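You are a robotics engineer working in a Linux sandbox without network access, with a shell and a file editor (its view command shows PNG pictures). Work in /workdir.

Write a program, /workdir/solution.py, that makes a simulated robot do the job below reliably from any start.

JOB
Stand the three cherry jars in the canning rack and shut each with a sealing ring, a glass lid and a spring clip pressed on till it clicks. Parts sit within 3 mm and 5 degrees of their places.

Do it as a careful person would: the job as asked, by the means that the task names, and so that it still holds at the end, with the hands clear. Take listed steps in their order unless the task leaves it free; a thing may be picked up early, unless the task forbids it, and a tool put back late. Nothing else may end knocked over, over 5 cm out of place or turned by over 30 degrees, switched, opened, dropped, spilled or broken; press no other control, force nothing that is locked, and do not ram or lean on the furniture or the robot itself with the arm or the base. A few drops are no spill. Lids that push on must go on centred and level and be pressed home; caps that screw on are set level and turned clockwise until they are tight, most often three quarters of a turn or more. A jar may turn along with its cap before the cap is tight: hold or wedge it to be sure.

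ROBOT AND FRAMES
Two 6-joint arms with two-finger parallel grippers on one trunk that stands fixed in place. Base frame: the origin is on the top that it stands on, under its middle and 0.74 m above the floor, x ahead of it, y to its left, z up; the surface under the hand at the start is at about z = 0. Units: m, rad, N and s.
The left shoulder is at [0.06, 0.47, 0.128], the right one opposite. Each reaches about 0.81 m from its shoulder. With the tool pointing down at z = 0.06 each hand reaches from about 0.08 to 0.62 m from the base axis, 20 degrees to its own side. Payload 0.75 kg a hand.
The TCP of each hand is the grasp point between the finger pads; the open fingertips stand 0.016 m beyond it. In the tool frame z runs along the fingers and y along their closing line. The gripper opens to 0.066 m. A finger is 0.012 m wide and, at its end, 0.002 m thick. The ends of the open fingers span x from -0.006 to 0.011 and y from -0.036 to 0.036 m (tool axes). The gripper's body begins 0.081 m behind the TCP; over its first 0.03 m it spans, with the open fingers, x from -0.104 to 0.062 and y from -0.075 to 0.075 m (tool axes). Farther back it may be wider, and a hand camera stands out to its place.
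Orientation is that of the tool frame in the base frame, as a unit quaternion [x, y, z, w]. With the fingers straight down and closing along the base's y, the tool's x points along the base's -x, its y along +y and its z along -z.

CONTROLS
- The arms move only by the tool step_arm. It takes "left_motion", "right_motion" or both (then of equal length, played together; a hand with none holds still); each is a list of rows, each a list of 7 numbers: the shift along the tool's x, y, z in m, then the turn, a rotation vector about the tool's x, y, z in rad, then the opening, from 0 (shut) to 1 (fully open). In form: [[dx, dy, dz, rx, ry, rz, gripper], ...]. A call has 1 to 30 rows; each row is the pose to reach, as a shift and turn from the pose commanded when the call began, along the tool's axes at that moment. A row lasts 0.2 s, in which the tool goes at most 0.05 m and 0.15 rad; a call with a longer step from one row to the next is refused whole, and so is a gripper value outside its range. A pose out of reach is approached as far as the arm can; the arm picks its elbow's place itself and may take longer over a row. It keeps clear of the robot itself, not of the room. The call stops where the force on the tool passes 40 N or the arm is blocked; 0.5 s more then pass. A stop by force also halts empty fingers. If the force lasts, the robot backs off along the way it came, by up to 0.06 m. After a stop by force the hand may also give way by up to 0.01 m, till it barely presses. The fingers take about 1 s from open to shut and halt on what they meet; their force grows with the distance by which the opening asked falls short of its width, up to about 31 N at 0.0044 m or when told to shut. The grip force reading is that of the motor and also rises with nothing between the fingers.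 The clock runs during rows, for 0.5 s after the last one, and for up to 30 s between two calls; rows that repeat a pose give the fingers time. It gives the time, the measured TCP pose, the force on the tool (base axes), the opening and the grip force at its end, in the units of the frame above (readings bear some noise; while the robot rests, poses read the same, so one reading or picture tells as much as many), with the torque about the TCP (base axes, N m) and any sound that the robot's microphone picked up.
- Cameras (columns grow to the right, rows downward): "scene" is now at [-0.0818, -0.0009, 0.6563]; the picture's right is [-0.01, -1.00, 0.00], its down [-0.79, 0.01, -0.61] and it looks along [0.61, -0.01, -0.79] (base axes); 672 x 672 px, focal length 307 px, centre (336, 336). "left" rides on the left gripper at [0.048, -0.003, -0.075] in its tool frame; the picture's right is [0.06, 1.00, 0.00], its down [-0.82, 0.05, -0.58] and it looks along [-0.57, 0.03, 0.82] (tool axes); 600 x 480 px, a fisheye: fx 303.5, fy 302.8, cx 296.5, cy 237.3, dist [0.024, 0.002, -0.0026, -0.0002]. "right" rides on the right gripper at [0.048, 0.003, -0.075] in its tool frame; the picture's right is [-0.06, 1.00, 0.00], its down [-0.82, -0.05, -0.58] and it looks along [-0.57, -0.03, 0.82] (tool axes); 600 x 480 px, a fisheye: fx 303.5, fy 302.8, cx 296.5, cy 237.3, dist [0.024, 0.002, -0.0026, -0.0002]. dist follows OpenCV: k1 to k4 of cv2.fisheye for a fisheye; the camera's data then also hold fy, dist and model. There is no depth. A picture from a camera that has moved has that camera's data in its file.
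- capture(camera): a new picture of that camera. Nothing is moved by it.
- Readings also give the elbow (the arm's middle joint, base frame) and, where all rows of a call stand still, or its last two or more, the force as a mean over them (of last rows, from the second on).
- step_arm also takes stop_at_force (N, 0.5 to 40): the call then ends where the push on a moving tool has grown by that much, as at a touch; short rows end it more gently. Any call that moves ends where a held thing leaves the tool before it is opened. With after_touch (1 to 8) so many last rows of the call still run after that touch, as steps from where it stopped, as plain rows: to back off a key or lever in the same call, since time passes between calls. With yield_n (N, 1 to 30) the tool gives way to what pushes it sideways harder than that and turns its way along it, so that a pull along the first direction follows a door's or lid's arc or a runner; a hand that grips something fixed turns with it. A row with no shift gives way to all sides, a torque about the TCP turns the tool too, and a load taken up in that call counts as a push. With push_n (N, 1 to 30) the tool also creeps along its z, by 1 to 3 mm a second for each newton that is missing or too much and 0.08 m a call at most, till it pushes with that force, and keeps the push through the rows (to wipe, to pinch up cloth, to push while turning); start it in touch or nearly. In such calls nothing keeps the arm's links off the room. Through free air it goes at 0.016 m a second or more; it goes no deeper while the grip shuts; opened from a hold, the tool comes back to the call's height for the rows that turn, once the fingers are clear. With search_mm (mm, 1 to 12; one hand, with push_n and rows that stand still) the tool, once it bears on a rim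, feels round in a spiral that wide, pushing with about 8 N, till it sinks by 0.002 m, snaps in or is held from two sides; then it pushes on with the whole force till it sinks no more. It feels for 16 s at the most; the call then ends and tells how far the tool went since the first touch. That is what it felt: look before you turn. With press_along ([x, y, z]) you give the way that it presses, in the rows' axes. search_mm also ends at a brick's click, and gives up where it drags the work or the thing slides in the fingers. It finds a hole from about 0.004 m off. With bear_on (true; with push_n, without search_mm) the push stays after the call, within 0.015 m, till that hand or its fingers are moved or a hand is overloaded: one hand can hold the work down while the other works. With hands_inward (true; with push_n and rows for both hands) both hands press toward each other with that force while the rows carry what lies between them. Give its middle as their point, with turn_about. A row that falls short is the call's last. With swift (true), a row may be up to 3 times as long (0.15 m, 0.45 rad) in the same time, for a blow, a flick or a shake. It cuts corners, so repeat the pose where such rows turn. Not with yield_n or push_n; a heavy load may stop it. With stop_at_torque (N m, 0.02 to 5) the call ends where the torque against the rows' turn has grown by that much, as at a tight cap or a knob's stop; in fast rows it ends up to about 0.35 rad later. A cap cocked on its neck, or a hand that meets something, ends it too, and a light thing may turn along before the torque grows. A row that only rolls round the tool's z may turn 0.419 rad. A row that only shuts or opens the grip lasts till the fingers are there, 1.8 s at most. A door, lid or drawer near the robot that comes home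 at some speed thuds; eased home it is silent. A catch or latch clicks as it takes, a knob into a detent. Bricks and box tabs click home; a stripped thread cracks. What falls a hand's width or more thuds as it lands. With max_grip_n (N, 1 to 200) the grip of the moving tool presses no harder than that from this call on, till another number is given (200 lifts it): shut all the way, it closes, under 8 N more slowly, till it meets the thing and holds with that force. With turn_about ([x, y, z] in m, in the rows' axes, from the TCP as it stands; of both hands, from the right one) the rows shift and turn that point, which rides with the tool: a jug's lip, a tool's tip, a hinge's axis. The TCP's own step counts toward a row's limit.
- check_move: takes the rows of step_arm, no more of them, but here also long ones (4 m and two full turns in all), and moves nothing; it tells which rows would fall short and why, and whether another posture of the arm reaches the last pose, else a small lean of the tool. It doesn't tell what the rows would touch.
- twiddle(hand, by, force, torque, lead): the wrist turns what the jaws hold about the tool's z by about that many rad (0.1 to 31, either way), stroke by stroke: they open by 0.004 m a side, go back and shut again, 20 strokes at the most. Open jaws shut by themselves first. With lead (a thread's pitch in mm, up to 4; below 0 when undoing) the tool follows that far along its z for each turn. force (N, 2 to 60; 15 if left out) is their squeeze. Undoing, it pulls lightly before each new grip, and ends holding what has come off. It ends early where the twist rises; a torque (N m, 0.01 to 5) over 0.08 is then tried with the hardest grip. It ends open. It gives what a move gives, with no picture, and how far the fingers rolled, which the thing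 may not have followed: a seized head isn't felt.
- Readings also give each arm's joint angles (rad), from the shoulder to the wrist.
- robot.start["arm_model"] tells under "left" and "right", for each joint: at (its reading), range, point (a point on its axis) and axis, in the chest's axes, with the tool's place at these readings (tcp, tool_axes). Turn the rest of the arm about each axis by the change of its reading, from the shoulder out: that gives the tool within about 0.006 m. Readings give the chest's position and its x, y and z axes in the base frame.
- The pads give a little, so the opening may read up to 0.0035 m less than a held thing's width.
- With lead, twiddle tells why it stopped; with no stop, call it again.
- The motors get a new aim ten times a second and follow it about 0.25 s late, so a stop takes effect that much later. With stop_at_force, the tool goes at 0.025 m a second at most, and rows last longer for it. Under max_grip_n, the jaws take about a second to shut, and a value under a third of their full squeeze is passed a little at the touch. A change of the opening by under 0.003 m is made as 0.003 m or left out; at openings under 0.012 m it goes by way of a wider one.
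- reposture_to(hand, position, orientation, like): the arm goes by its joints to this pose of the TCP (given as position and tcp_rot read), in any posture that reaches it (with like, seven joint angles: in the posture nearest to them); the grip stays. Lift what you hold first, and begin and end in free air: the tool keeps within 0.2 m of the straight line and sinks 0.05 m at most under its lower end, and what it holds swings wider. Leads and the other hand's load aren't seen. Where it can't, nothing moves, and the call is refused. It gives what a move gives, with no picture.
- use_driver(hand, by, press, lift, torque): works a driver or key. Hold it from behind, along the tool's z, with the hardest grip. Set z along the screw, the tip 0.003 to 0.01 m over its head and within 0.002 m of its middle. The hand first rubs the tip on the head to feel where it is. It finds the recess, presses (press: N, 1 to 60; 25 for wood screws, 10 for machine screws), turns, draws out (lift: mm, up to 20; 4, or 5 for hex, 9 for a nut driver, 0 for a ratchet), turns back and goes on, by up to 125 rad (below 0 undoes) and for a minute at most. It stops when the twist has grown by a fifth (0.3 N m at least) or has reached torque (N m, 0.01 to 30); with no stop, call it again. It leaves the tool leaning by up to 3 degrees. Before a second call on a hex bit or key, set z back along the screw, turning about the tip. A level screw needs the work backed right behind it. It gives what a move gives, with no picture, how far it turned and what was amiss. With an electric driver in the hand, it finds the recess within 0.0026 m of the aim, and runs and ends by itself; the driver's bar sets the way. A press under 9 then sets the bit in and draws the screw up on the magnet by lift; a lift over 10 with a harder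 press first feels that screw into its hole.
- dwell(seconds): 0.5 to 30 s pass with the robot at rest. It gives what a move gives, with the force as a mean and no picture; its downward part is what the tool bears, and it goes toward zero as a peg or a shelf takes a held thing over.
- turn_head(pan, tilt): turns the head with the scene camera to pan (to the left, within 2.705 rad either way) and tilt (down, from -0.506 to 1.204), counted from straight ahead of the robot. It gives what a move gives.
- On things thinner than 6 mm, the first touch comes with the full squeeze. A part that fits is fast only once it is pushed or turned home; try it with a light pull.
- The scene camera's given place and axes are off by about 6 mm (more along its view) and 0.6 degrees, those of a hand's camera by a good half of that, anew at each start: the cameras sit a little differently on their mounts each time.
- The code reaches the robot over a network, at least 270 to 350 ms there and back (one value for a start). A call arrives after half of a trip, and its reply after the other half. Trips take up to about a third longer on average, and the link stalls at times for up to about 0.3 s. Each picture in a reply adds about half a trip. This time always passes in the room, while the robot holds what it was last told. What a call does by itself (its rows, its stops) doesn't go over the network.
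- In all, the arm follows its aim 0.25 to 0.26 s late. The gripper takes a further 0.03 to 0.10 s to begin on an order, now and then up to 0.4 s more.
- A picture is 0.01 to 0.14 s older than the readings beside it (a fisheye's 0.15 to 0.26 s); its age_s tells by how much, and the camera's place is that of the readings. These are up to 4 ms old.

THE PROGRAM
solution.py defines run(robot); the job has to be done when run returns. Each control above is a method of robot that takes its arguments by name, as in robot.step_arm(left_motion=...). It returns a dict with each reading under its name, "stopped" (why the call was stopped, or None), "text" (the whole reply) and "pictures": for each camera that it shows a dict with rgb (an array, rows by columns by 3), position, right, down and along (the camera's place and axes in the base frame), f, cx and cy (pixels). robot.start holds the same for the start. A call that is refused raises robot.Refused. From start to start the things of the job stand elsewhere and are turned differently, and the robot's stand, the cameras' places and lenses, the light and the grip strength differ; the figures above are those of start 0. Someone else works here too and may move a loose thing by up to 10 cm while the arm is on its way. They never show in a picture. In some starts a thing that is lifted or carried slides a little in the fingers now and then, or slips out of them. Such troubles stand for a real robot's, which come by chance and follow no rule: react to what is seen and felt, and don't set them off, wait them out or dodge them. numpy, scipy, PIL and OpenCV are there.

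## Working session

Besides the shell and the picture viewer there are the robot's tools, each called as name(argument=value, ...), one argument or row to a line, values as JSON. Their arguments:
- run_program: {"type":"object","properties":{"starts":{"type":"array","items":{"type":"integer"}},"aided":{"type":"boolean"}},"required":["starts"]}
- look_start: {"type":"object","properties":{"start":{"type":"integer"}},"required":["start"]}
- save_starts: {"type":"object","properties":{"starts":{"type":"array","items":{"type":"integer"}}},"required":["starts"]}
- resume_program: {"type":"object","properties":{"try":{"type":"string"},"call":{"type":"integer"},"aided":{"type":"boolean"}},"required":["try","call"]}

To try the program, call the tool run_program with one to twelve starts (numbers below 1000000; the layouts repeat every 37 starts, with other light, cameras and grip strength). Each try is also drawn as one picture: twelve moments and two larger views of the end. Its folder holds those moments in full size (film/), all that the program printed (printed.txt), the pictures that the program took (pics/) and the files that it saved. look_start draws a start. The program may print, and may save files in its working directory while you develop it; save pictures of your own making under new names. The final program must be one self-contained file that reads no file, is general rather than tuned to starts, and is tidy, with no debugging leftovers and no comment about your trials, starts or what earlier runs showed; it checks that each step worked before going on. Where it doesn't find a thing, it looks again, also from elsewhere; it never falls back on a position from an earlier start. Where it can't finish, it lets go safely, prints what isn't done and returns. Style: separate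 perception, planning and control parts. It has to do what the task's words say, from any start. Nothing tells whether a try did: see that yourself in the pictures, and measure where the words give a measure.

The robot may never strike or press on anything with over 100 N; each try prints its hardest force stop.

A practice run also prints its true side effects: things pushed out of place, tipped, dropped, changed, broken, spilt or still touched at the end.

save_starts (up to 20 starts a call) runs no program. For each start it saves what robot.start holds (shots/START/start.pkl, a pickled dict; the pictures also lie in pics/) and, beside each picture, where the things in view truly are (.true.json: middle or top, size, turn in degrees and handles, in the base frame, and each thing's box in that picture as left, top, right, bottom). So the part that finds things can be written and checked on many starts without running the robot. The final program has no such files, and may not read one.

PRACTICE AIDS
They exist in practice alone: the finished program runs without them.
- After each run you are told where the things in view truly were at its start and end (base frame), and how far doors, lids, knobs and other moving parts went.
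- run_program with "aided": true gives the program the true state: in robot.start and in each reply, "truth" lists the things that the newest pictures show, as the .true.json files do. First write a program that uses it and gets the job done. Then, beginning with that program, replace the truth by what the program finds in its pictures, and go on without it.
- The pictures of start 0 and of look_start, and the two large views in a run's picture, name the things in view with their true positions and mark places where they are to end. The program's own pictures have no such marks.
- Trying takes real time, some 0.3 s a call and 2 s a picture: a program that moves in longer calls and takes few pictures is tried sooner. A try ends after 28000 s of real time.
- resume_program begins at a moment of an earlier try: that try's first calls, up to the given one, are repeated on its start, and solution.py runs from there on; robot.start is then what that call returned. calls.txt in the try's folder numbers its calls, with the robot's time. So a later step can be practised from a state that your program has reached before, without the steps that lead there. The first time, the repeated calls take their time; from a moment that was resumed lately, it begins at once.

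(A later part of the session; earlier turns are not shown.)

```bash
cd /workdir && wc -l dev/src/* && cat dev/src/10_geometry* dev/src/20_parts* dev/src/30_calibration*
```

```text
   311 dev/src/10_geometry.py
    45 dev/src/20_parts.py
   149 dev/src/30_calibration.py
   342 dev/src/40_finding.py
   316 dev/src/50_planning.py
   329 dev/src/55_handling.py
   253 dev/src/60_control.py
    84 dev/src/70_workcell.py
   190 dev/src/80_scout.py
   271 dev/src/90_job.py
  2290 total
"""Stand three cherry jars in the canning rack and shut each with ring, lid and clip.

Parts of the program: geometry, perception, planning, control and the job itself.
Units are metres, radians and newtons; poses are 4 x 4 matrices in the base frame.
"""
import copy
import itertools
from collections import Counter
from dataclasses import dataclass

import cv2
import numpy as np
from scipy import ndimage
from scipy.optimize import least_squares
from scipy.sparse import coo_matrix, csgraph
from scipy.spatial import cKDTree
from scipy.spatial.transform import Rotation

# =====================================================================================
# Geometry
# =====================================================================================

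X, Y, Z = np.eye(3)
SIDES = ("left", "right")
rad = np.radians
inv = np.linalg.inv
norm = np.linalg.norm


class Trouble(Exception):
    """A step that did not work out."""


def turn(axis, angle):
    """Rotation matrices about the x (0), y (1) or z (2) axis."""
    angle = np.asarray(angle, float)
    i, j = (axis + 1) % 3, (axis + 2) % 3
    matrix = np.zeros(angle.shape + (3, 3))
    matrix[..., axis, axis] = 1.0
    matrix[..., i, i] = matrix[..., j, j] = np.cos(angle)
    matrix[..., j, i] = np.sin(angle)
    matrix[..., i, j] = -matrix[..., j, i]
    return matrix


def from_rotvec(vector):
    return cv2.Rodrigues(np.array(vector, float))[0]


def to_rotvec(matrix):
    return Rotation.from_matrix(matrix[..., :3, :3]).as_rotvec()


def pose(position=(0.0, 0.0, 0.0), rotation=np.eye(3)):
    position = np.asarray(position, float)
    result = np.zeros(position.shape[:-1] + (4, 4))
    result[..., :3, :3], result[..., :3, 3], result[..., 3, 3] = rotation, position, 1.0
    return result


def small_pose(six):
    """The pose for a shift (first three numbers) and a rotation vector (last three)."""
    return pose(six[:3], from_rotvec(six[3:]))


def flat_pose(x, y, z, yaw):
    return pose((x, y, z), turn(2, yaw))


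def shifted(frame, shift):
    return pose(frame[:3, 3] + shift, frame[:3, :3])


def blend(first, second, share):
    rotation = from_rotvec(share * to_rotvec(first[:3, :3].T @ second[:3, :3]))
    return pose(first[:3, 3] + share * (second[:3, 3] - first[:3, 3]), first[:3, :3] @ rotation)


def apply(frame, points):
    return np.asarray(points, float) @ frame[:3, :3].T + frame[:3, 3]


def unit(vector):
    return vector / (norm(vector, axis=-1, keepdims=True) + 1e-12)


def wrap(angle, period=2 * np.pi):
    return (angle + period / 2) % period - period / 2


def bearing(vector):
    return np.arctan2(vector[1], vector[0])


def heading(angle):
    return np.stack([np.cos(angle), np.sin(angle), np.zeros_like(angle)], -1)


def spokes(count):
    """Level unit vectors all the way round."""
    return heading(np.arange(count) * 2 * np.pi / count)


def angle_between(first, second):
    return np.arccos(np.clip(unit(first) @ unit(second), -1.0, 1.0))


def tool_axes(azimuth, lean=0.0):
    """Fingers down with the camera looking towards azimuth, the tips then leant that way."""
    return turn(2, azimuth) @ turn(1, np.pi - lean)


class Kinematics:
    """The nominal arm: waist, shoulder, elbow and a three-joint wrist."""

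    UPPER_ARM = np.array([0.0595, 0.0, 0.3])
    FOREARM = 0.3
    HAND = 0.1997
    JOINTS = [0, 1, 3, 4, 5, 6]
    MASSES = ((1, 0.8), (2, 0.3), (3, 0.45), (5, 0.75))

    def __init__(self, start, side):
        model = start["arm_model"][side]
        self.shoulder = np.round(np.add(start["chest position"], model["point"][1]), 3)
        mirrored = np.sign(model["axis"][0][2])
        self.sign = np.array([mirrored, 1, 1, mirrored, 1, mirrored])
        self.low, self.high = np.array(model["range"])[self.JOINTS].T

    def chain(self, q):
        """Elbow, wrist centre and tool pose for one or many sets of joint angles."""
        q = np.asarray(q, float)
        waist = turn(2, q[..., 0])
        elbow = self.shoulder + waist @ turn(1, q[..., 1]) @ self.UPPER_ARM
        forearm = waist @ turn(1, q[..., 1] + q[..., 2])
        wrist = elbow + self.FOREARM * forearm[..., 2]
        hand = forearm @ turn(2, q[..., 3]) @ turn(1, q[..., 4]) @ turn(2, q[..., 5])
        return elbow, wrist, pose(wrist + self.HAND * hand[..., 2], hand)

    def forward(self, q):
        return self.chain(q)[2]

    def inverse(self, tool):
        """Joint angles, elbow up and wrist bent down, for one or many poses; NaN if out of reach."""
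        x, y, z = np.moveaxis(tool[..., :3, 3] - self.HAND * tool[..., :3, 2] - self.shoulder, -1, 0)
        upper, kink = norm(self.UPPER_ARM), np.arctan2(self.UPPER_ARM[0], self.UPPER_ARM[2])
        cosine = (x * x + y * y + z * z - upper ** 2 - self.FOREARM ** 2) / (2 * upper * self.FOREARM)
        bend = np.arccos(np.where(np.abs(cosine) <= 1, cosine, np.nan))
        waist, elbow = np.arctan2(y, x), bend + kink
        shoulder = np.arctan2(np.hypot(x, y), z) - kink - np.arctan2(
            self.FOREARM * np.sin(bend), upper + self.FOREARM * cosine)
        rest = turn(1, -shoulder - elbow) @ turn(2, -waist) @ tool[..., :3, :3]
        return np.stack([waist, shoulder, elbow, np.arctan2(rest[..., 1, 2], rest[..., 0, 2]),
                         np.arccos(np.clip(rest[..., 2, 2], -1, 1)),
                         np.arctan2(rest[..., 2, 1], -rest[..., 2, 0])], -1)

    def axes(self, q):
        """A point on each joint's axis, and the axes."""
        elbow, wrist, tool = self.chain(q)
        waist = turn(2, q[0])
        forearm = waist @ turn(1, q[1] + q[2]) @ turn(2, q[3])
        return (np.array([self.shoulder, self.shoulder, elbow, elbow, wrist, wrist]),
                np.array([Z, waist[:, 1], waist[:, 1], forearm[:, 2], forearm[:, 1], tool[:3, 2]]))

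    def levers(self, q, point):
        """How each joint moves a point of the hand (6 x 3)."""
        origins, axes = self.axes(q)
        return np.cross(axes, point - origins)

    def gravity(self, q, payload=0.0):
        """The torque that the arm's weight and a payload put on each joint."""
        elbow, wrist, tool = self.chain(q)
        origins, axes = self.axes(q)
        centres = ((self.shoulder + elbow) / 2, elbow + 0.35 * (wrist - elbow),
                   elbow + 0.75 * (wrist - elbow), tool[:3, 3] - 0.12 * tool[:3, 2], tool[:3, 3])
        torque = np.zeros(6)
        for (last, mass), centre in zip(self.MASSES + ((5, payload),), centres):
            torque[:last + 1] -= 9.81 * mass * np.cross(axes, centre - origins)[:last + 1, 2]
        return torque


class ArmModel:
    """The true arm: the nominal one with errors in joint zeros, footing and camera mount."""

    SPREAD = np.array([0.02, 0.012, 0.012, 0.04, 0.03, 0.03]
                      + [0.004] * 3 + [0.01] * 3 + [0.0025] * 3 + [0.005] * 3)

    def __init__(self, start, side):
        self.nominal = Kinematics(start, side)
        read = pose(start[side + "_position"],
                    Rotation.from_quat(start[side + "_tcp_rot"]).as_matrix())
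        self.given_mount = inv(read) @ given_camera(start["pictures"][side])
        self.set_errors(np.zeros(len(self.SPREAD)))

    def set_errors(self, errors):
        self.errors = np.array(errors)
        foot = pose(self.nominal.shoulder)
        self.footing = foot @ small_pose(errors[6:12]) @ inv(foot)
        self.mount = self.given_mount @ small_pose(errors[12:])

    def tool(self, q):
        return self.footing @ self.nominal.forward(q + self.errors[:6])

    def camera(self, q):
        return self.tool(q) @ self.mount

    def joints(self, tool):
        return self.nominal.inverse(inv(self.footing) @ tool) - self.errors[:6]


def given_camera(picture):
    axes = np.array([picture["right"], picture["down"], picture["along"]]).T
    return pose(picture["position"], Rotation.from_matrix(axes).as_matrix())


class View:
    """A picture with its lens, the pose of its camera and, where known, those of tool and rack."""

    def __init__(self, picture, camera):
        self.rgb = np.asarray(picture["rgb"], np.float32)
        self.camera = camera
        self.centre = np.array([picture["cx"], picture["cy"]], float)
        self.focal = np.array([picture["f"], picture.get("fy", picture["f"])], float)
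        self.fisheye = picture.get("dist")
        self.clear = np.ones(self.rgb.shape[:2], np.float32)
        self.fields = {}
        self.tool = self.rack = None

    @property
    def eye(self):
        return self.camera[:3, 3]

    def hide(self, points):
        """Leave out the part of the picture that a body with these corners covers."""
        hull = cv2.convexHull(np.rint(self.project(points)).astype(np.int32))
        cv2.fillConvexPoly(self.clear, hull, 0.0)
        cv2.polylines(self.clear, [hull], True, 0.0, 5)

    def _stretch(self, angle):
        k, square = self.fisheye, angle * angle
        return 1 + square * (k[0] + square * (k[1] + square * (k[2] + square * k[3])))

    def project(self, points, camera=None):
        camera = self.camera if camera is None else camera
        local = (np.asarray(points, float) - camera[:3, 3]) @ camera[:3, :3]
        if self.fisheye is None:
            scale = 1 / np.maximum(local[..., 2], 1e-6)
        else:
            off_axis = np.hypot(local[..., 0], local[..., 1]) + 1e-12
            angle = np.arctan2(off_axis, local[..., 2])
            scale = angle * self._stretch(np.minimum(angle, 1.5)) / off_axis
        return self.centre + self.focal * local[..., :2] * scale[..., None]

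    def rays(self, pixels):
        plane = (np.asarray(pixels, float) - self.centre) / self.focal
        radius = norm(plane, axis=-1, keepdims=True) + 1e-12
        if self.fisheye is None:
            angle = np.arctan(radius)
        else:
            angle = radius
            for _ in range(6):
                angle = radius / self._stretch(angle)
        local = np.concatenate([plane * np.sin(angle) / radius, np.cos(angle)], -1)
        return local @ self.camera[:3, :3].T

    def on_level(self, pixels, height):
        rays = self.rays(pixels)
        return self.eye + rays * ((height - self.eye[2]) / np.minimum(rays[..., 2:], -1e-3))


def sample(image, pixels, outside=0.0):
    """Values of an image at sub-pixel places (an array of at least 1 x 1 x 2)."""
    pixels = np.asarray(pixels, np.float32)
    flat = pixels.reshape(-1, pixels.shape[-2], 2)
    values = cv2.remap(image, flat, None, cv2.INTER_LINEAR, borderValue=(outside,) * 4)
    return values.reshape(pixels.shape[:-1] + image.shape[2:])


class Plan:
    """A level raster over the table; columns run along x and rows along y."""

    def __init__(self, low, high, step):
        self.low, self.step = np.array(low[:2], float), step
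        x, y = (np.arange(a, b, step) for a, b in zip(low[:2], high[:2]))
        self.xy = np.stack(np.meshgrid(x, y), -1)

    @classmethod
    def around(cls, centre, half, step):
        return cls(np.subtract(centre[:2], half), np.add(centre[:2], half), step)

    def points(self, height):
        return np.dstack([self.xy, np.full(self.xy.shape[:2], height)])

    def draw(self, view, image, height):
        """An image of a view as it looks from straight above on the level at this height."""
        return sample(image, view.project(self.points(height)))

    def blur(self, image, size):
        return cv2.GaussianBlur(image, (0, 0), size / self.step)

    def peaks(self, score, apart, least):
        """Places (x, y, score) of the local maxima, best first, to a fraction of a cell."""
        size = 2 * int(apart / self.step) + 1
        top = (score >= cv2.dilate(score, np.ones((size, size), np.uint8))) & (score > least)
        top[[0, -1]] = top[:, [0, -1]] = False
        row, column = np.nonzero(top)
        here, shifts = score[row, column], []
        for down, across in ((0, 1), (1, 0)):
            before, after = score[row - down, column - across], score[row + down, column + across]
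            shifts.append(0.5 * (before - after) / np.minimum(before - 2 * here + after, -1e-9))
        found = np.c_[self.xy[row, column] + self.step * np.transpose(shifts), here]
        return found[np.argsort(-here)]


# Sizes of the things.  Jar, ring and lid have their origin in the middle of the underside,
# the ring with its tab along x.  The clip spans x, with its origin under its shoulders.

RACK_RADIUS = 0.115
PLATE_TOP = 0.01
CUP_TOP, CUP_RADIUS = 0.03, 0.032
CUPS = 0.062 * heading(rad([90, 210, 330])) + PLATE_TOP * Z
HANDLES = rad([30, 150, 270])
HANDLE_OUT, HANDLE_HALF, HANDLE_TOP = 0.105, 0.028, 0.045
HOLES = np.concatenate([0.113 * share * spokes(6 * (k + 1)) + PLATE_TOP * Z
                        for k, share in enumerate((0.16, 0.36, 0.56, 0.74, 0.9))])
BOARD_TOP, PEG_SEAT = 0.008, 0.02
RING_BOARD, CLIP_BOARD = (0.135, 0.105), (0.135, 0.04)
PEGS = np.array([(x, -0.05, 0.0) for x in (-0.09, 0.0, 0.09)])
BLOCK_HALF, BLOCK_TOP, BLOCK_PITCH = (0.025, 0.013), 0.038, 0.09
POT_RADIUS, POT_HEIGHT, POT_HANDLES = 0.122, 0.17, 0.157
LEAFLET_HALF, LEAFLET_DEPTH, LEAFLET_HEIGHT = 0.21, 0.193, 0.265

JAR_RADIUS, JAR_SHOULDER, JAR_FLANGE, JAR_HEIGHT = 0.028, 0.0634, 0.082, 0.085
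JAR_MASS = 0.2
RING_INNER, RING_OUTER, RING_HEIGHT = 0.0232, 0.0285, 0.003
TAB_END, TAB_HALF = 0.0375, 0.005
LID_RADIUS, LID_PLUG, LID_HEIGHT = 0.028, 0.009, 0.019
CLIP_HALF, CLIP_STAND = 0.007, 0.027
CLIP_SIDE = np.array([[0.008, 0.0134], [0.012, 0.0006], [0.0294, 0.0006], [0.0294, -0.0196],
                      [0.0286, -0.0211], [0.0333, -0.0264]])
CLIP_LINE = np.insert(np.r_[CLIP_SIDE[::-1] * (-1, 1), CLIP_SIDE], 1, 0.0, axis=1)

# How high above the jar's foot each part sits in the end.
SEATS = {"jar": 0.0, "ring": JAR_FLANGE, "lid": JAR_HEIGHT - LID_PLUG,
         "clip": JAR_HEIGHT - LID_PLUG + LID_HEIGHT}


@dataclass(eq=False)
class Thing:
    kind: str
    frame: np.ndarray
    score: float = 0.0
    failed: tuple = ()  # the tool's axes in tries at picking it up that came to nothing

    @property
    def position(self):
        return self.frame[:3, 3]


# =====================================================================================
# Perception
# =====================================================================================

def brightness(view):
    return np.log(view.rgb.mean(2) + 8)


def find_holes(view, centre):
    """Pixels of the round dark holes on the rack's plate around centre."""
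    plan = Plan.around(centre, 0.16, 0.0007)
    grey = plan.draw(view, brightness(view), PLATE_TOP)
    smooth = plan.blur(grey, 0.0012)
    around = np.min([np.roll(smooth, tuple(np.rint(step[:2] * 0.0053 / plan.step).astype(int)), (0, 1))
                     for step in spokes(12)], 0)
    spots = plan.peaks(plan.blur(grey, 0.003) - plan.blur(grey, 0.001), 0.002, 0.02)
    cells = np.rint((spots[:, :2] - plan.low) / plan.step).astype(int)
    spots = spots[(around - smooth)[cells[:, 1], cells[:, 0]] > 0.12]
    return view.project(np.c_[spots[:, :2], np.full(len(spots), PLATE_TOP)])


def align_holes(seen, rack, reach, swing, zoom):
    """Move points seen on the plate so that most of them lie on the rack's holes."""
    plan = Plan.around((0, 0), 0.26, 0.001)
    gaps = cKDTree(HOLES[:, :2]).query(plan.xy, distance_upper_bound=0.008)[0]
    reward = np.exp(-(gaps / 0.0025) ** 2)
    local = apply(inv(rack), seen)
    shifts = Plan.around((0, 0), reach, 0.002).xy.reshape(-1, 1, 2)
    best, moved = -1.0, None
    for angle, scale in itertools.product(np.arange(-swing, swing + 0.01, 0.025),
                                          np.arange(1 - zoom, 1.01 + zoom, 0.03)):
        trials = scale * (local @ turn(2, angle))[:, :2] + shifts
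        cells = np.clip(np.rint((trials - plan.low) / plan.step).astype(int), 0, len(reward) - 1)
        scores = reward[cells[..., 1], cells[..., 0]].sum(1)
        if scores.max() > best:
            best, moved = scores.max(), trials[scores.argmax()]
    return moved


def match_holes(view, rack, reach, swing=0.0, zoom=0.0):
    """Which holes a view shows, their pixels and the camera pose that they imply; or None."""
    pixels = find_holes(view, rack[:3, 3])
    if len(pixels) < 12:
        return None
    holes, tree = apply(rack, HOLES), cKDTree(HOLES[:, :2])
    local = align_holes(view.on_level(pixels, PLATE_TOP), rack, reach, swing, zoom)
    trial = copy.copy(view)
    for gate in (0.004, 0.003, 0.002, 0.001):
        gaps, index = tree.query(local)
        good = gaps < gate
        if good.sum() < 12:
            return None
        fit = least_squares(
            lambda step: (view.project(holes[index[good]], trial.camera @ small_pose(step))
                          - pixels[good]).ravel(), np.zeros(6), loss="soft_l1", f_scale=0.4)
        trial.camera = trial.camera @ small_pose(fit.x)
        local = apply(inv(rack), trial.on_level(pixels, PLATE_TOP))[:, :2]
    if good.sum() < 0.55 * len(pixels) or fit.fun.std() > 0.5:
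        return None
    return index[good], pixels[good], trial.camera


def locate_rack(view, rack):
    """The rack's pose, near the given one, as its holes show it in a view; or None."""
    level = flat_pose(*rack[:2, 3], 0.0, bearing(rack[:, 0]))
    match = match_holes(view, level, 0.008, 0.025) or match_holes(view, level, 0.04, 0.125)
    if match is None:
        return None
    index, pixels, _ = match
    spread = np.array([0.05, 0.05, 0.001, 0.002, 0.002, 0.2])
    weight = np.sqrt(Calibration.HOLES_PER_VIEW / len(index)) / Calibration.PIXEL_NOISE
    fit = least_squares(lambda step: np.r_[step, weight * (view.project(
        apply(level @ small_pose(step * spread), HOLES[index])) - pixels).ravel()], np.zeros(6))
    return level @ small_pose(fit.x * spread)


def align_views(views, rack):
    """Correct the cameras of views that show the rack, so that all show it at this pose."""
    for view in views:
        if view.rack is not None:
            view.camera, view.rack = rack @ inv(view.rack) @ view.camera, rack


def slopes(function, at, steps):
    """A function's value and its derivatives by finite differences."""
    value = function(at)
    return value, np.transpose([(function(at + step) - value) / step.sum() for step in np.diag(steps)])


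class Calibration:
    """Fits both arms' errors and the rack's place to the holes that the hand cameras saw."""

    PIXEL_NOISE = 0.25
    HOLES_PER_VIEW = 12

    def __init__(self, models, rack):
        self.models = models
        self.place = np.array([rack[0, 3], rack[1, 3], bearing(rack[:, 0])])
        self.first_place = self.place.copy()
        self.sightings = []
        size = len(ArmModel.SPREAD)
        self.columns = {side: np.r_[k * size:(k + 1) * size, 2 * size:2 * size + 3]
                        for k, side in enumerate(SIDES)}
        self.spread = np.r_[ArmModel.SPREAD, ArmModel.SPREAD, 0.01, 0.01, 0.1]
        self.information = np.diag(self.spread ** -2)

    @property
    def rack(self):
        return flat_pose(*self.place[:2], 0.0, self.place[2])

    def _linearise(self, side, q, view, index):
        """Where holes should show, how that depends on the unknowns, and the view's weight."""
        model, errors = self.models[side], self.models[side].errors

        def pixels(unknowns):
            model.set_errors(unknowns[:-3])
            rack = flat_pose(*unknowns[-3:-1], 0.0, unknowns[-1])
            return view.project(apply(rack, HOLES[index]), model.camera(q)).ravel()

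        value, slope = slopes(pixels, np.r_[errors, self.place], np.full(len(errors) + 3, 1e-5))
        model.set_errors(errors)
        full = np.zeros((len(value), len(self.spread)))
        full[:, self.columns[side]] = slope
        return value, full, self.HOLES_PER_VIEW / len(index) / self.PIXEL_NOISE ** 2

    def add(self, side, q, view, index, pixels):
        """Take in one view and refit; returns the worst view's misfit in pixels."""
        self.sightings.append((side, q, view, index, pixels))
        for _ in range(3):
            offsets = np.concatenate([self.models[s].errors for s in SIDES]
                                     + [self.place - self.first_place])
            self.information, pull, misfits = np.diag(self.spread ** -2), offsets / self.spread ** 2, []
            for *sighting, seen in self.sightings:
                value, slope, weight = self._linearise(*sighting)
                self.information = self.information + weight * slope.T @ slope
                pull = pull + weight * slope.T @ (value - seen.ravel())
                misfits.append(np.sqrt(np.mean((value - seen.ravel()) ** 2)))
            offsets = offsets - np.linalg.solve(self.information, pull)
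            for s in SIDES:
                self.models[s].set_errors(offsets[self.columns[s][:-3]])
            self.place = self.first_place + offsets[-3:]
        return max(misfits)

    def gain(self, side, q, view):
        """How much a view from these joint angles would tell."""
        _, slope, weight = self._linearise(side, q, view, np.arange(0, len(HOLES), 5))
        return np.linalg.slogdet(self.information + weight * slope.T @ slope)[1]
```

```bash
cd /workdir && cat dev/src/40_finding*
```

```text
# Things are found by their colours and by the directions of their edges.

def tints(rgb):
    """Red against green, blue against green, and green, all as logarithms."""
    red, green, blue = np.moveaxis(np.log(rgb + 8), -1, 0)
    return red - green, blue - green, green


def ramp(value, none, full):
    return np.clip((value - none) / (full - none), 0, 1)


def colour(red=(-9, 9), blue=(-9, 9), green=(0, 9)):
    """A test of how well colours lie within these ranges of tint."""
    def test(rgb):
        return np.prod([ramp(tint, low - soft, low + soft) * ramp(tint, high + soft, high - soft)
                        for tint, (low, high), soft in zip(tints(rgb), (red, blue, green), (0.04, 0.04, 0.2))], 0)
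    return test


def levelled(cosine, sine):
    """A field of doubled angles whose length is near one on clear lines and near zero elsewhere."""
    strength = np.hypot(cosine, sine)
    floor = 8 * np.median(strength[strength > 0]) + 1e-9 if strength.any() else 1.0
    return np.dstack([cosine, sine]) / (cv2.dilate(strength, np.ones((3, 3), np.uint8)) + floor)[..., None]


def edges(rgb):
    smooth = np.atleast_3d(cv2.GaussianBlur(rgb, (0, 0), 0.8))
    dy, dx = np.gradient(smooth, axis=(0, 1))
    return levelled((dx * dx - dy * dy).sum(2), 2 * (dx * dy).sum(2))


def orange_edges(rgb):
    return edges(rgb[..., 0] - rgb[..., 1])


def bright_lines(rgb):
    dy, dx = np.gradient(cv2.GaussianBlur(np.sqrt(rgb @ np.float32([0.2, 0.1, 0.7])), (0, 0), 0.8))
    (dxy, dxx), dyy = np.gradient(dx), np.gradient(dy, axis=0)
    cosine, sine = (dyy - dxx) / 2, -dxy
    bend = np.hypot(cosine, sine)
    crest = np.maximum(bend - (dxx + dyy) / 2 - 0.3 * np.hypot(dx, dy), 0) ** 2 / (bend + 1e-9)
    return levelled(cosine * crest, sine * crest)


def agreement(field, across):
    """How well a field says that there is a line square to these unit vectors."""
    x, y = across[..., 0], across[..., 1]
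    return field[..., 0] * (x * x - y * y) + field[..., 1] * 2 * x * y


def circle(radius, height, facing=0, centre=(0.0, 0.0, 0.0), count=36):
    """Marks on an edge, each a point, a direction and the side from which alone it shows."""
    out = spokes(count)
    return np.stack([centre + radius * out + height * Z, np.cross(Z, out), facing * out], 1)


def polyline(corners, spacing, facing=(0.0, 0.0, 0.0)):
    marks = []
    for start, end in zip(np.array(corners), np.array(corners[1:])):
        count = max(1, round(norm(end - start) / spacing))
        marks += [(start + (k + 0.5) / count * (end - start), unit(end - start), facing) for k in range(count)]
    return np.array(marks)


def rectangle(half, height, spacing, centre=(0.0, 0.0, 0.0)):
    signs = [(1, 1, 1), (-1, 1, 1), (-1, -1, 1), (1, -1, 1), (1, 1, 1)]
    return polyline(np.multiply(signs, (*half, height)) + centre, spacing)


def rounds(height, *radii):
    return np.concatenate([circle(radius, height, count=18)[:, 0] for radius in radii])


def frames(half, height, *margins):
    return np.concatenate([rectangle(np.add(half, margin), height, 0.02)[:, 0] for margin in margins])


@dataclass
class Look:
    """What a thing looks like, how it usually rests, and how far it may be from resting so."""
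    lines: callable
    marks: np.ndarray
    paint: callable = None
    inside: np.ndarray = None
    outside: np.ndarray = None
    rest: np.ndarray = None
    yaws: np.ndarray = (0.0,)
    rise: float = 0.0
    tilt: float = 0.0
    spin: float = 0.15
    barrel: np.ndarray = ()  # points on a round wall, which show where it turns away from the eye


def board_look(half, more_marks, yaws):
    return Look(edges, np.concatenate([rectangle(half, BOARD_TOP, 0.012)] + more_marks),
                colour(red=(0.1, 0.6), blue=(-9, -0.12)),
                frames(half, BOARD_TOP, -0.01, -0.03), frames(half, BOARD_TOP, 0.012, 0.025),
                pose(), rad(np.arange(0, yaws, 5)))


RED = colour(red=(0.42, 9), blue=(-0.24, 9))
ORANGE = colour(red=(0.55, 9), blue=(-9, -0.22))
TAB = [(RING_OUTER, TAB_HALF, 0.002), (TAB_END, TAB_HALF, 0.002),
       (TAB_END, -TAB_HALF, 0.002), (RING_OUTER, -TAB_HALF, 0.002)]
LEAFLET_FACE = np.array([(0, 1, 0), (0, -1, 0), (1, -1, 1), (1, 1, 1), (0, 1, 0)]) * (
    LEAFLET_DEPTH, LEAFLET_HALF, LEAFLET_HEIGHT)
LOOKS = {
    "rack": Look(edges, np.concatenate([circle(RACK_RADIUS, PLATE_TOP, -1, count=60)]
                                       + [circle(0.031, CUP_TOP - PLATE_TOP, 0, cup) for cup in CUPS]),
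                 colour(red=(-0.07, 0.13), blue=(-0.14, 0.06), green=(4.0, 9)),
                 rounds(PLATE_TOP, 0.03, 0.09, 0.105), rounds(PLATE_TOP, 0.13, 0.14),
                 pose(), rad(np.arange(0, 120, 5))),
    "ring board": board_look(RING_BOARD, [circle(0.022, PEG_SEAT + 0.002, 0, peg, 12) for peg in PEGS], 360),
    "clip board": board_look(CLIP_BOARD, [rectangle(BLOCK_HALF, BLOCK_TOP, 0.012, k * BLOCK_PITCH * X)
                                          for k in (-1, 0, 1)], 180),
    "pot": Look(edges, np.r_[circle(POT_RADIUS, POT_HEIGHT, count=72), circle(POT_RADIUS, 0.003, 1, count=72)],
                colour(red=(-9, -0.06), blue=(0.02, 9)), rounds(0.0, 0.06, 0.11), None, pose(), spin=0.0),
    "leaflet": Look(edges, polyline(LEAFLET_FACE, 0.015), colour(red=(-0.04, 0.15), green=(4.6, 9)),
                    polyline(LEAFLET_FACE[:2] + (0.015, 0, 0.02), 0.015)[:, 0],
                    polyline(LEAFLET_FACE[[3, 0, 1, 2]] * (0.6, 1.25, 0) - 0.02 * X, 0.015)[:, 0], pose(), rad(np.arange(-45, 46, 3))),
    "jar": Look(edges, np.r_[circle(0.0203, JAR_HEIGHT), circle(0.0274, 0.0647), circle(0.0278, JAR_FLANGE)],
                RED, np.r_[rounds(0.066, 0.014), rounds(0.04, 0.012), rounds(0.015, 0.012)], rounds(0.066, 0.04), pose()),
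    "ring": Look(orange_edges, np.r_[circle(RING_OUTER, 0.0, 1), circle(RING_OUTER, RING_HEIGHT, -1),
                                     circle(RING_INNER, RING_HEIGHT, 1), circle(RING_INNER, 0.001, -1),
                                     polyline(TAB, 0.0015)],
                 ORANGE, np.r_[rounds(0.002, 0.026), [(0.034, y, 0.002) for y in (-0.002, 0, 0, 0.002)]],
                 rounds(0.002, 0.017), pose(0.012 * Z), rad(np.arange(0, 360, 20)), 0.012, 0.12),
    "lid": Look(edges, np.r_[circle(0.0277, 0.0175), circle(0.022, 0.0185), circle(0.0278, 0.0085, 1)],
                colour(red=(-9, 0.1), green=(3.7, 9)), rounds(0.018, 0.025), None,
                pose(0.004 * Z), (0.0,), 0.006, 0.25),
    "clip": Look(bright_lines, np.concatenate([polyline(CLIP_LINE + side * CLIP_HALF * Y, 0.0025, side * Y)
                                               for side in (-1, 1)]),
                 rest=pose(0.012 * Z, turn(0, np.pi / 2)), yaws=rad(np.arange(0, 360, 10)), rise=0.006, tilt=0.25),
}
# The same parts as they look from any side.
WHOLE_LOOKS = {
    "jar": Look(edges, np.r_[LOOKS["jar"].marks, circle(0.0274, 0.0095, 1), circle(0.027, 0.002, 1)],
                RED, np.r_[rounds(0.055, 0.012), rounds(0.04, 0.012), rounds(0.02, 0.012)], rise=0.003, tilt=0.1,
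                barrel=[(0.0272, height) for height in np.arange(0.012, 0.062, 0.0025)]),
    "ring": LOOKS["ring"],
    "lid": LOOKS["lid"],
    "clip": Look(edges, np.concatenate(
        [polyline(CLIP_LINE + side * CLIP_HALF * Y, 0.0025) for side in (-1, 1)]
        + [polyline([(x, -CLIP_HALF, z), (x, CLIP_HALF, z)], 0.0025)
           for x, z in ((-0.03, 0.0012), (-0.008, 0.014), (0.008, 0.014), (0.03, 0.0012))]), rise=0.003, tilt=0.1),
}


def at_rest(thing):
    """Whether a thing is about the usual way up."""
    usual = thing.frame[2, :3] @ LOOKS[thing.kind].rest[2, :3]
    return (abs(usual) if thing.kind == "clip" else usual) > np.cos(rad(20))


def look_of(thing):
    return LOOKS[thing.kind] if at_rest(thing) else WHOLE_LOOKS[thing.kind]


def middle(thing):
    """The middle of what shows of a thing."""
    return apply(thing.frame, look_of(thing).marks[:, 0].mean(0))


def field_of(view, lines):
    if lines not in view.fields:
        view.fields[lines] = lines(view.rgb) * view.clear[..., None]
    return view.fields[lines]


def scan(look, rest, view, plan, count):
    """The places on a plan that most resemble a thing at rest, as (score, frame)."""
    marks = np.c_[apply(rest, look.marks[:, 0]), look.marks[:, 1] @ rest[:3, :3].T]
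    marks = marks[(look.marks[:, 2] @ rest[2, :3] > -0.5) & (np.abs(marks[:, 5]) < 0.1)]
    patches = [(apply(rest, points), sign * 0.5 / len(points))
               for points, sign in ((look.inside, 1), (look.outside, -1)) if points is not None]
    points = np.concatenate([marks[:, :3]] + [patch for patch, _ in patches])
    shares = np.concatenate([np.zeros(len(marks))] + [np.full(len(patch), share) for patch, share in patches])
    tiers = ndimage.label(np.bincount(np.rint(points[:, 2] / 0.004).astype(int)))[0][
        np.rint(points[:, 2] / 0.004).astype(int)]
    size = int(np.hypot(*points[:, :2].T).max() / plan.step) + 2
    rows, columns = plan.xy.shape[:2]
    wider = Plan(plan.low - size * plan.step, plan.xy[-1, -1] + (size + 0.5) * plan.step, plan.step)
    scores = np.zeros((len(look.yaws), rows, columns), np.float32)
    for tier in np.unique(tiers):
        chosen = tiers == tier
        pixels = view.project(wider.points(points[chosen, 2].mean()))
        rgb, clear = sample(view.rgb, pixels), sample(view.clear, pixels)
        layers = np.dstack([look.lines(rgb), look.paint(rgb) if look.paint else clear]).astype(np.float32)
        layers = cv2.GaussianBlur(layers * cv2.erode(clear, None)[..., None], (0, 0), 1.0)
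        for score, yaw in zip(scores, look.yaws):
            doubled = 2 * (bearing(marks[:, 3:].T) + yaw + np.pi / 2)
            weights = np.c_[np.pad(1.5 * heading(doubled)[:, :2] / len(marks), ((0, len(points) - len(marks)), (0, 0))), shares]
            cells = np.rint(points @ turn(2, yaw).T / plan.step).astype(int)[chosen] + size
            kernel = np.zeros((2 * size + 1, 2 * size + 1, 3), np.float32)
            np.add.at(kernel, (cells[:, 1], cells[:, 0]), weights[chosen])
            for k in np.flatnonzero(kernel.any((0, 1))):
                score += cv2.filter2D(layers[..., k], -1, kernel[..., k])[size:-size, size:-size]
    found = []
    for x, y, score in plan.peaks(scores.max(0), 0.012, 0.05)[:count]:
        column, row = np.rint((np.array([x, y]) - plan.low) / plan.step).astype(int)
        found.append((score, flat_pose(x, y, 0.0, look.yaws[scores[:, row, column].argmax()]) @ rest))
    return found


def shown_marks(look, frame, view):
    """Marks that face a view: points, pixels, unit vectors across them, and pixels per metre of shift."""
    marks, eye = look.marks, apply(inv(frame), view.eye)
    for radius, height in look.barrel:
        swing = np.arccos(min(1.0, radius / norm(eye[:2])))
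        marks = np.r_[marks, [(radius * heading(bearing(eye) + way) + height * Z, Z, 0 * Z) for way in (-swing, swing)]]
    points = apply(frame, marks[:, 0])
    along, facing = (marks[:, k] @ frame[:3, :3].T for k in (1, 2))
    towards = (facing * (view.eye - points)).sum(1)
    shown = towards >= min(0.0, np.median(towards))
    points, along = points[shown], along[shown]
    pixels = view.project(points + 1e-4 * np.r_[[0 * X], np.eye(3)][:, None])
    flow = (pixels[1:] - pixels[0]) / 1e-4
    across = unit(np.einsum("knp,nk->np", flow, along)[:, ::-1] * (1, -1))
    return points, pixels[0], across, np.einsum("knp,np->nk", flow, across)


def fit(look, seed, views, spread, reach, pivot):
    """Draw a thing's marks onto the lines that the views show within reach of them.

    It may shift along and turn about the axes of pivot, by about the six numbers of spread.
    """
    state, frame = np.zeros(6), seed
    for width in np.geomspace(reach, 0.0003, 12):
        stiffness, pull = np.eye(6), -state
        for view in views:
            points, pixels, across, gains = shown_marks(look, frame, view)
            sigma = max(0.9, width * np.median(norm(gains, axis=1)))
            offsets = np.linspace(-2.2, 2.2, 2 * int(3 * sigma) + 3) * sigma
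            field = sample(field_of(view, look.lines), pixels[:, None] + offsets[:, None] * across[:, None])
            votes = np.maximum(agreement(field, across[:, None]), 0) ** 3 * np.exp(-(offsets / sigma) ** 2 / 2)
            total = votes.sum(1) + 1e-9
            trust = total / (total + 0.15) * 30 / len(look.marks) / sigma ** 2
            slope = np.c_[gains @ pivot[:3, :3], np.cross(points - pivot[:3, 3], gains) @ pivot[:3, :3]] * spread
            stiffness = stiffness + (slope.T * trust) @ slope
            pull = pull + (slope.T * trust) @ (1.3 * votes @ offsets / total)
        state = state + np.linalg.solve(stiffness, pull)
        frame = pivot @ small_pose(state * spread) @ inv(pivot) @ seed
    return frame


def likeness(look, frame, view):
    """How well a view shows a thing at this place, and what share of it the view takes in."""
    _, pixels, across, _ = shown_marks(look, frame, view)
    seen = sample(view.clear, pixels[None]).sum()
    field = sample(field_of(view, look.lines), pixels[:, None] + np.array([[-0.5], [0.5]]) * across[:, None])
    score = agreement(field, across[:, None]).max(1).sum() / (seen + 5)
    if look.paint:
        inside = view.project(apply(frame, look.inside))[None]
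        clear = sample(view.clear, inside)
        score *= ramp((look.paint(sample(view.rgb, inside)) * clear).sum() / (clear.sum() + 0.1), 0.04, 0.3)
    return score, seen / len(pixels)


def rating(look, frame, views):
    scores, shares = np.transpose([likeness(look, frame, view) for view in views])
    return float(scores @ shares / (shares.sum() + 0.05))


def blind_to(view, pixels):
    """A view in which the lines at and beside the marked pixels don't count."""
    view = copy.copy(view)
    view.clear, view.fields = view.clear * (1 - cv2.dilate(pixels.astype(np.uint8), np.ones((5, 5), np.uint8))), {}
    return view


def without_ring(view, ring):
    """A view that leaves out a ring, whose lines show more plainly than those of the glass over it."""
    band = np.zeros(view.clear.shape, np.uint8)
    for radius, height in itertools.product(np.linspace(RING_INNER, RING_OUTER, 5), (0.0, RING_HEIGHT)):
        outline = view.project(apply(ring.frame, radius * spokes(60) + height * Z))
        cv2.polylines(band, [np.rint(outline).astype(np.int32)], True, 1, 2)
    return blind_to(view, band)


def veiled(ring, views):
    """How much of a ring is dimmed by glass over it."""
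    points = apply(ring.frame, 0.0258 * spokes(48) + RING_HEIGHT * Z)
    return 1 - np.median([ORANGE(sample(view.rgb, view.project(points)[None])).mean() for view in views])


def best_views(views, point, count):
    """The views that show a point best."""
    def price(view):
        patch = view.project(point + 0.02 * spokes(8))[None]
        return norm(view.eye - point) ** 2 / (view.eye[2] - point[2]) / (sample(view.clear, patch).mean() + 1e-3)
    return [view for view in sorted(views, key=price)[:count] if 0 < price(view) < 2.5]


def place(thing, views, shift, tries=1):
    """A thing put where it fits the views best, within about shift of where it is taken to be."""
    look = look_of(thing)
    spread = np.array([shift, shift, look.rise, look.tilt, look.tilt, look.spin])
    return best_fit(thing, look, views, spread, pose(middle(thing)), tries)


def best_fit(thing, look, views, spread, pivot, tries):
    draws = np.random.default_rng(0).normal(size=(tries, 6)) * spread * (np.arange(tries) > 0)[:, None]
    seeds = [pivot @ small_pose(draw) @ inv(pivot) @ thing.frame for draw in draws]
    options = [fit(look, seed, views, spread, 0.002 + spread[0] / 4, pivot) for seed in seeds]
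    return max((Thing(thing.kind, frame, rating(look, frame, views)) for frame in options), key=by_score)


def by_score(thing):
    return thing.score


def place_held(thing, views, tool):
    """A thing between the fingers, which can have slid along them or swung about their closing line."""
    look = LOOKS["clip"] if thing.kind == "clip" and at_rest(thing) else WHOLE_LOOKS[thing.kind]
    return best_fit(thing, look, views, np.array([0.002, 0.0004, 0.002, 0.01, 0.06, 0.02]), tool @ pose(TIP), 9)


def place_under_ring(jar, view):
    """A jar that shows past a ring held over it."""
    return place(jar, [blind_to(view, cv2.dilate(ORANGE(view.rgb).astype(np.float32), None) > 0.5)], 0.001, 3)


def find(kind, views, plans, count, apart=0.03):
    """Things of a kind that show in the views, each view being searched over its plan; best first."""
    look, seeds, found = LOOKS[kind], [], []
    rests = [shifted(look.rest, rise * Z) for rise in {-look.rise * 0.7, look.rise * 0.7}]
    hints = sorted((hint for view, plan in zip(views, plans) for rest in rests
                    for hint in scan(look, rest, view, plan, count + 2)), key=lambda hint: -hint[0])
    for _, seed in hints:
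        if len(seeds) < 4 * count + 2 and all(norm((seed - other)[:2, 3]) > 0.008 for other in seeds):
            seeds.append(seed)
            good = best_views(views, seed[:3, 3], 3)
            found += [place(Thing(kind, seed), good, plans[0].step * 2, 5 if look.tilt else 2)] if good else []
    things = []
    for thing in sorted(found, key=by_score, reverse=True):
        if all(norm(thing.position - other.position) > apart for other in things):
            things.append(thing)
    return things
```

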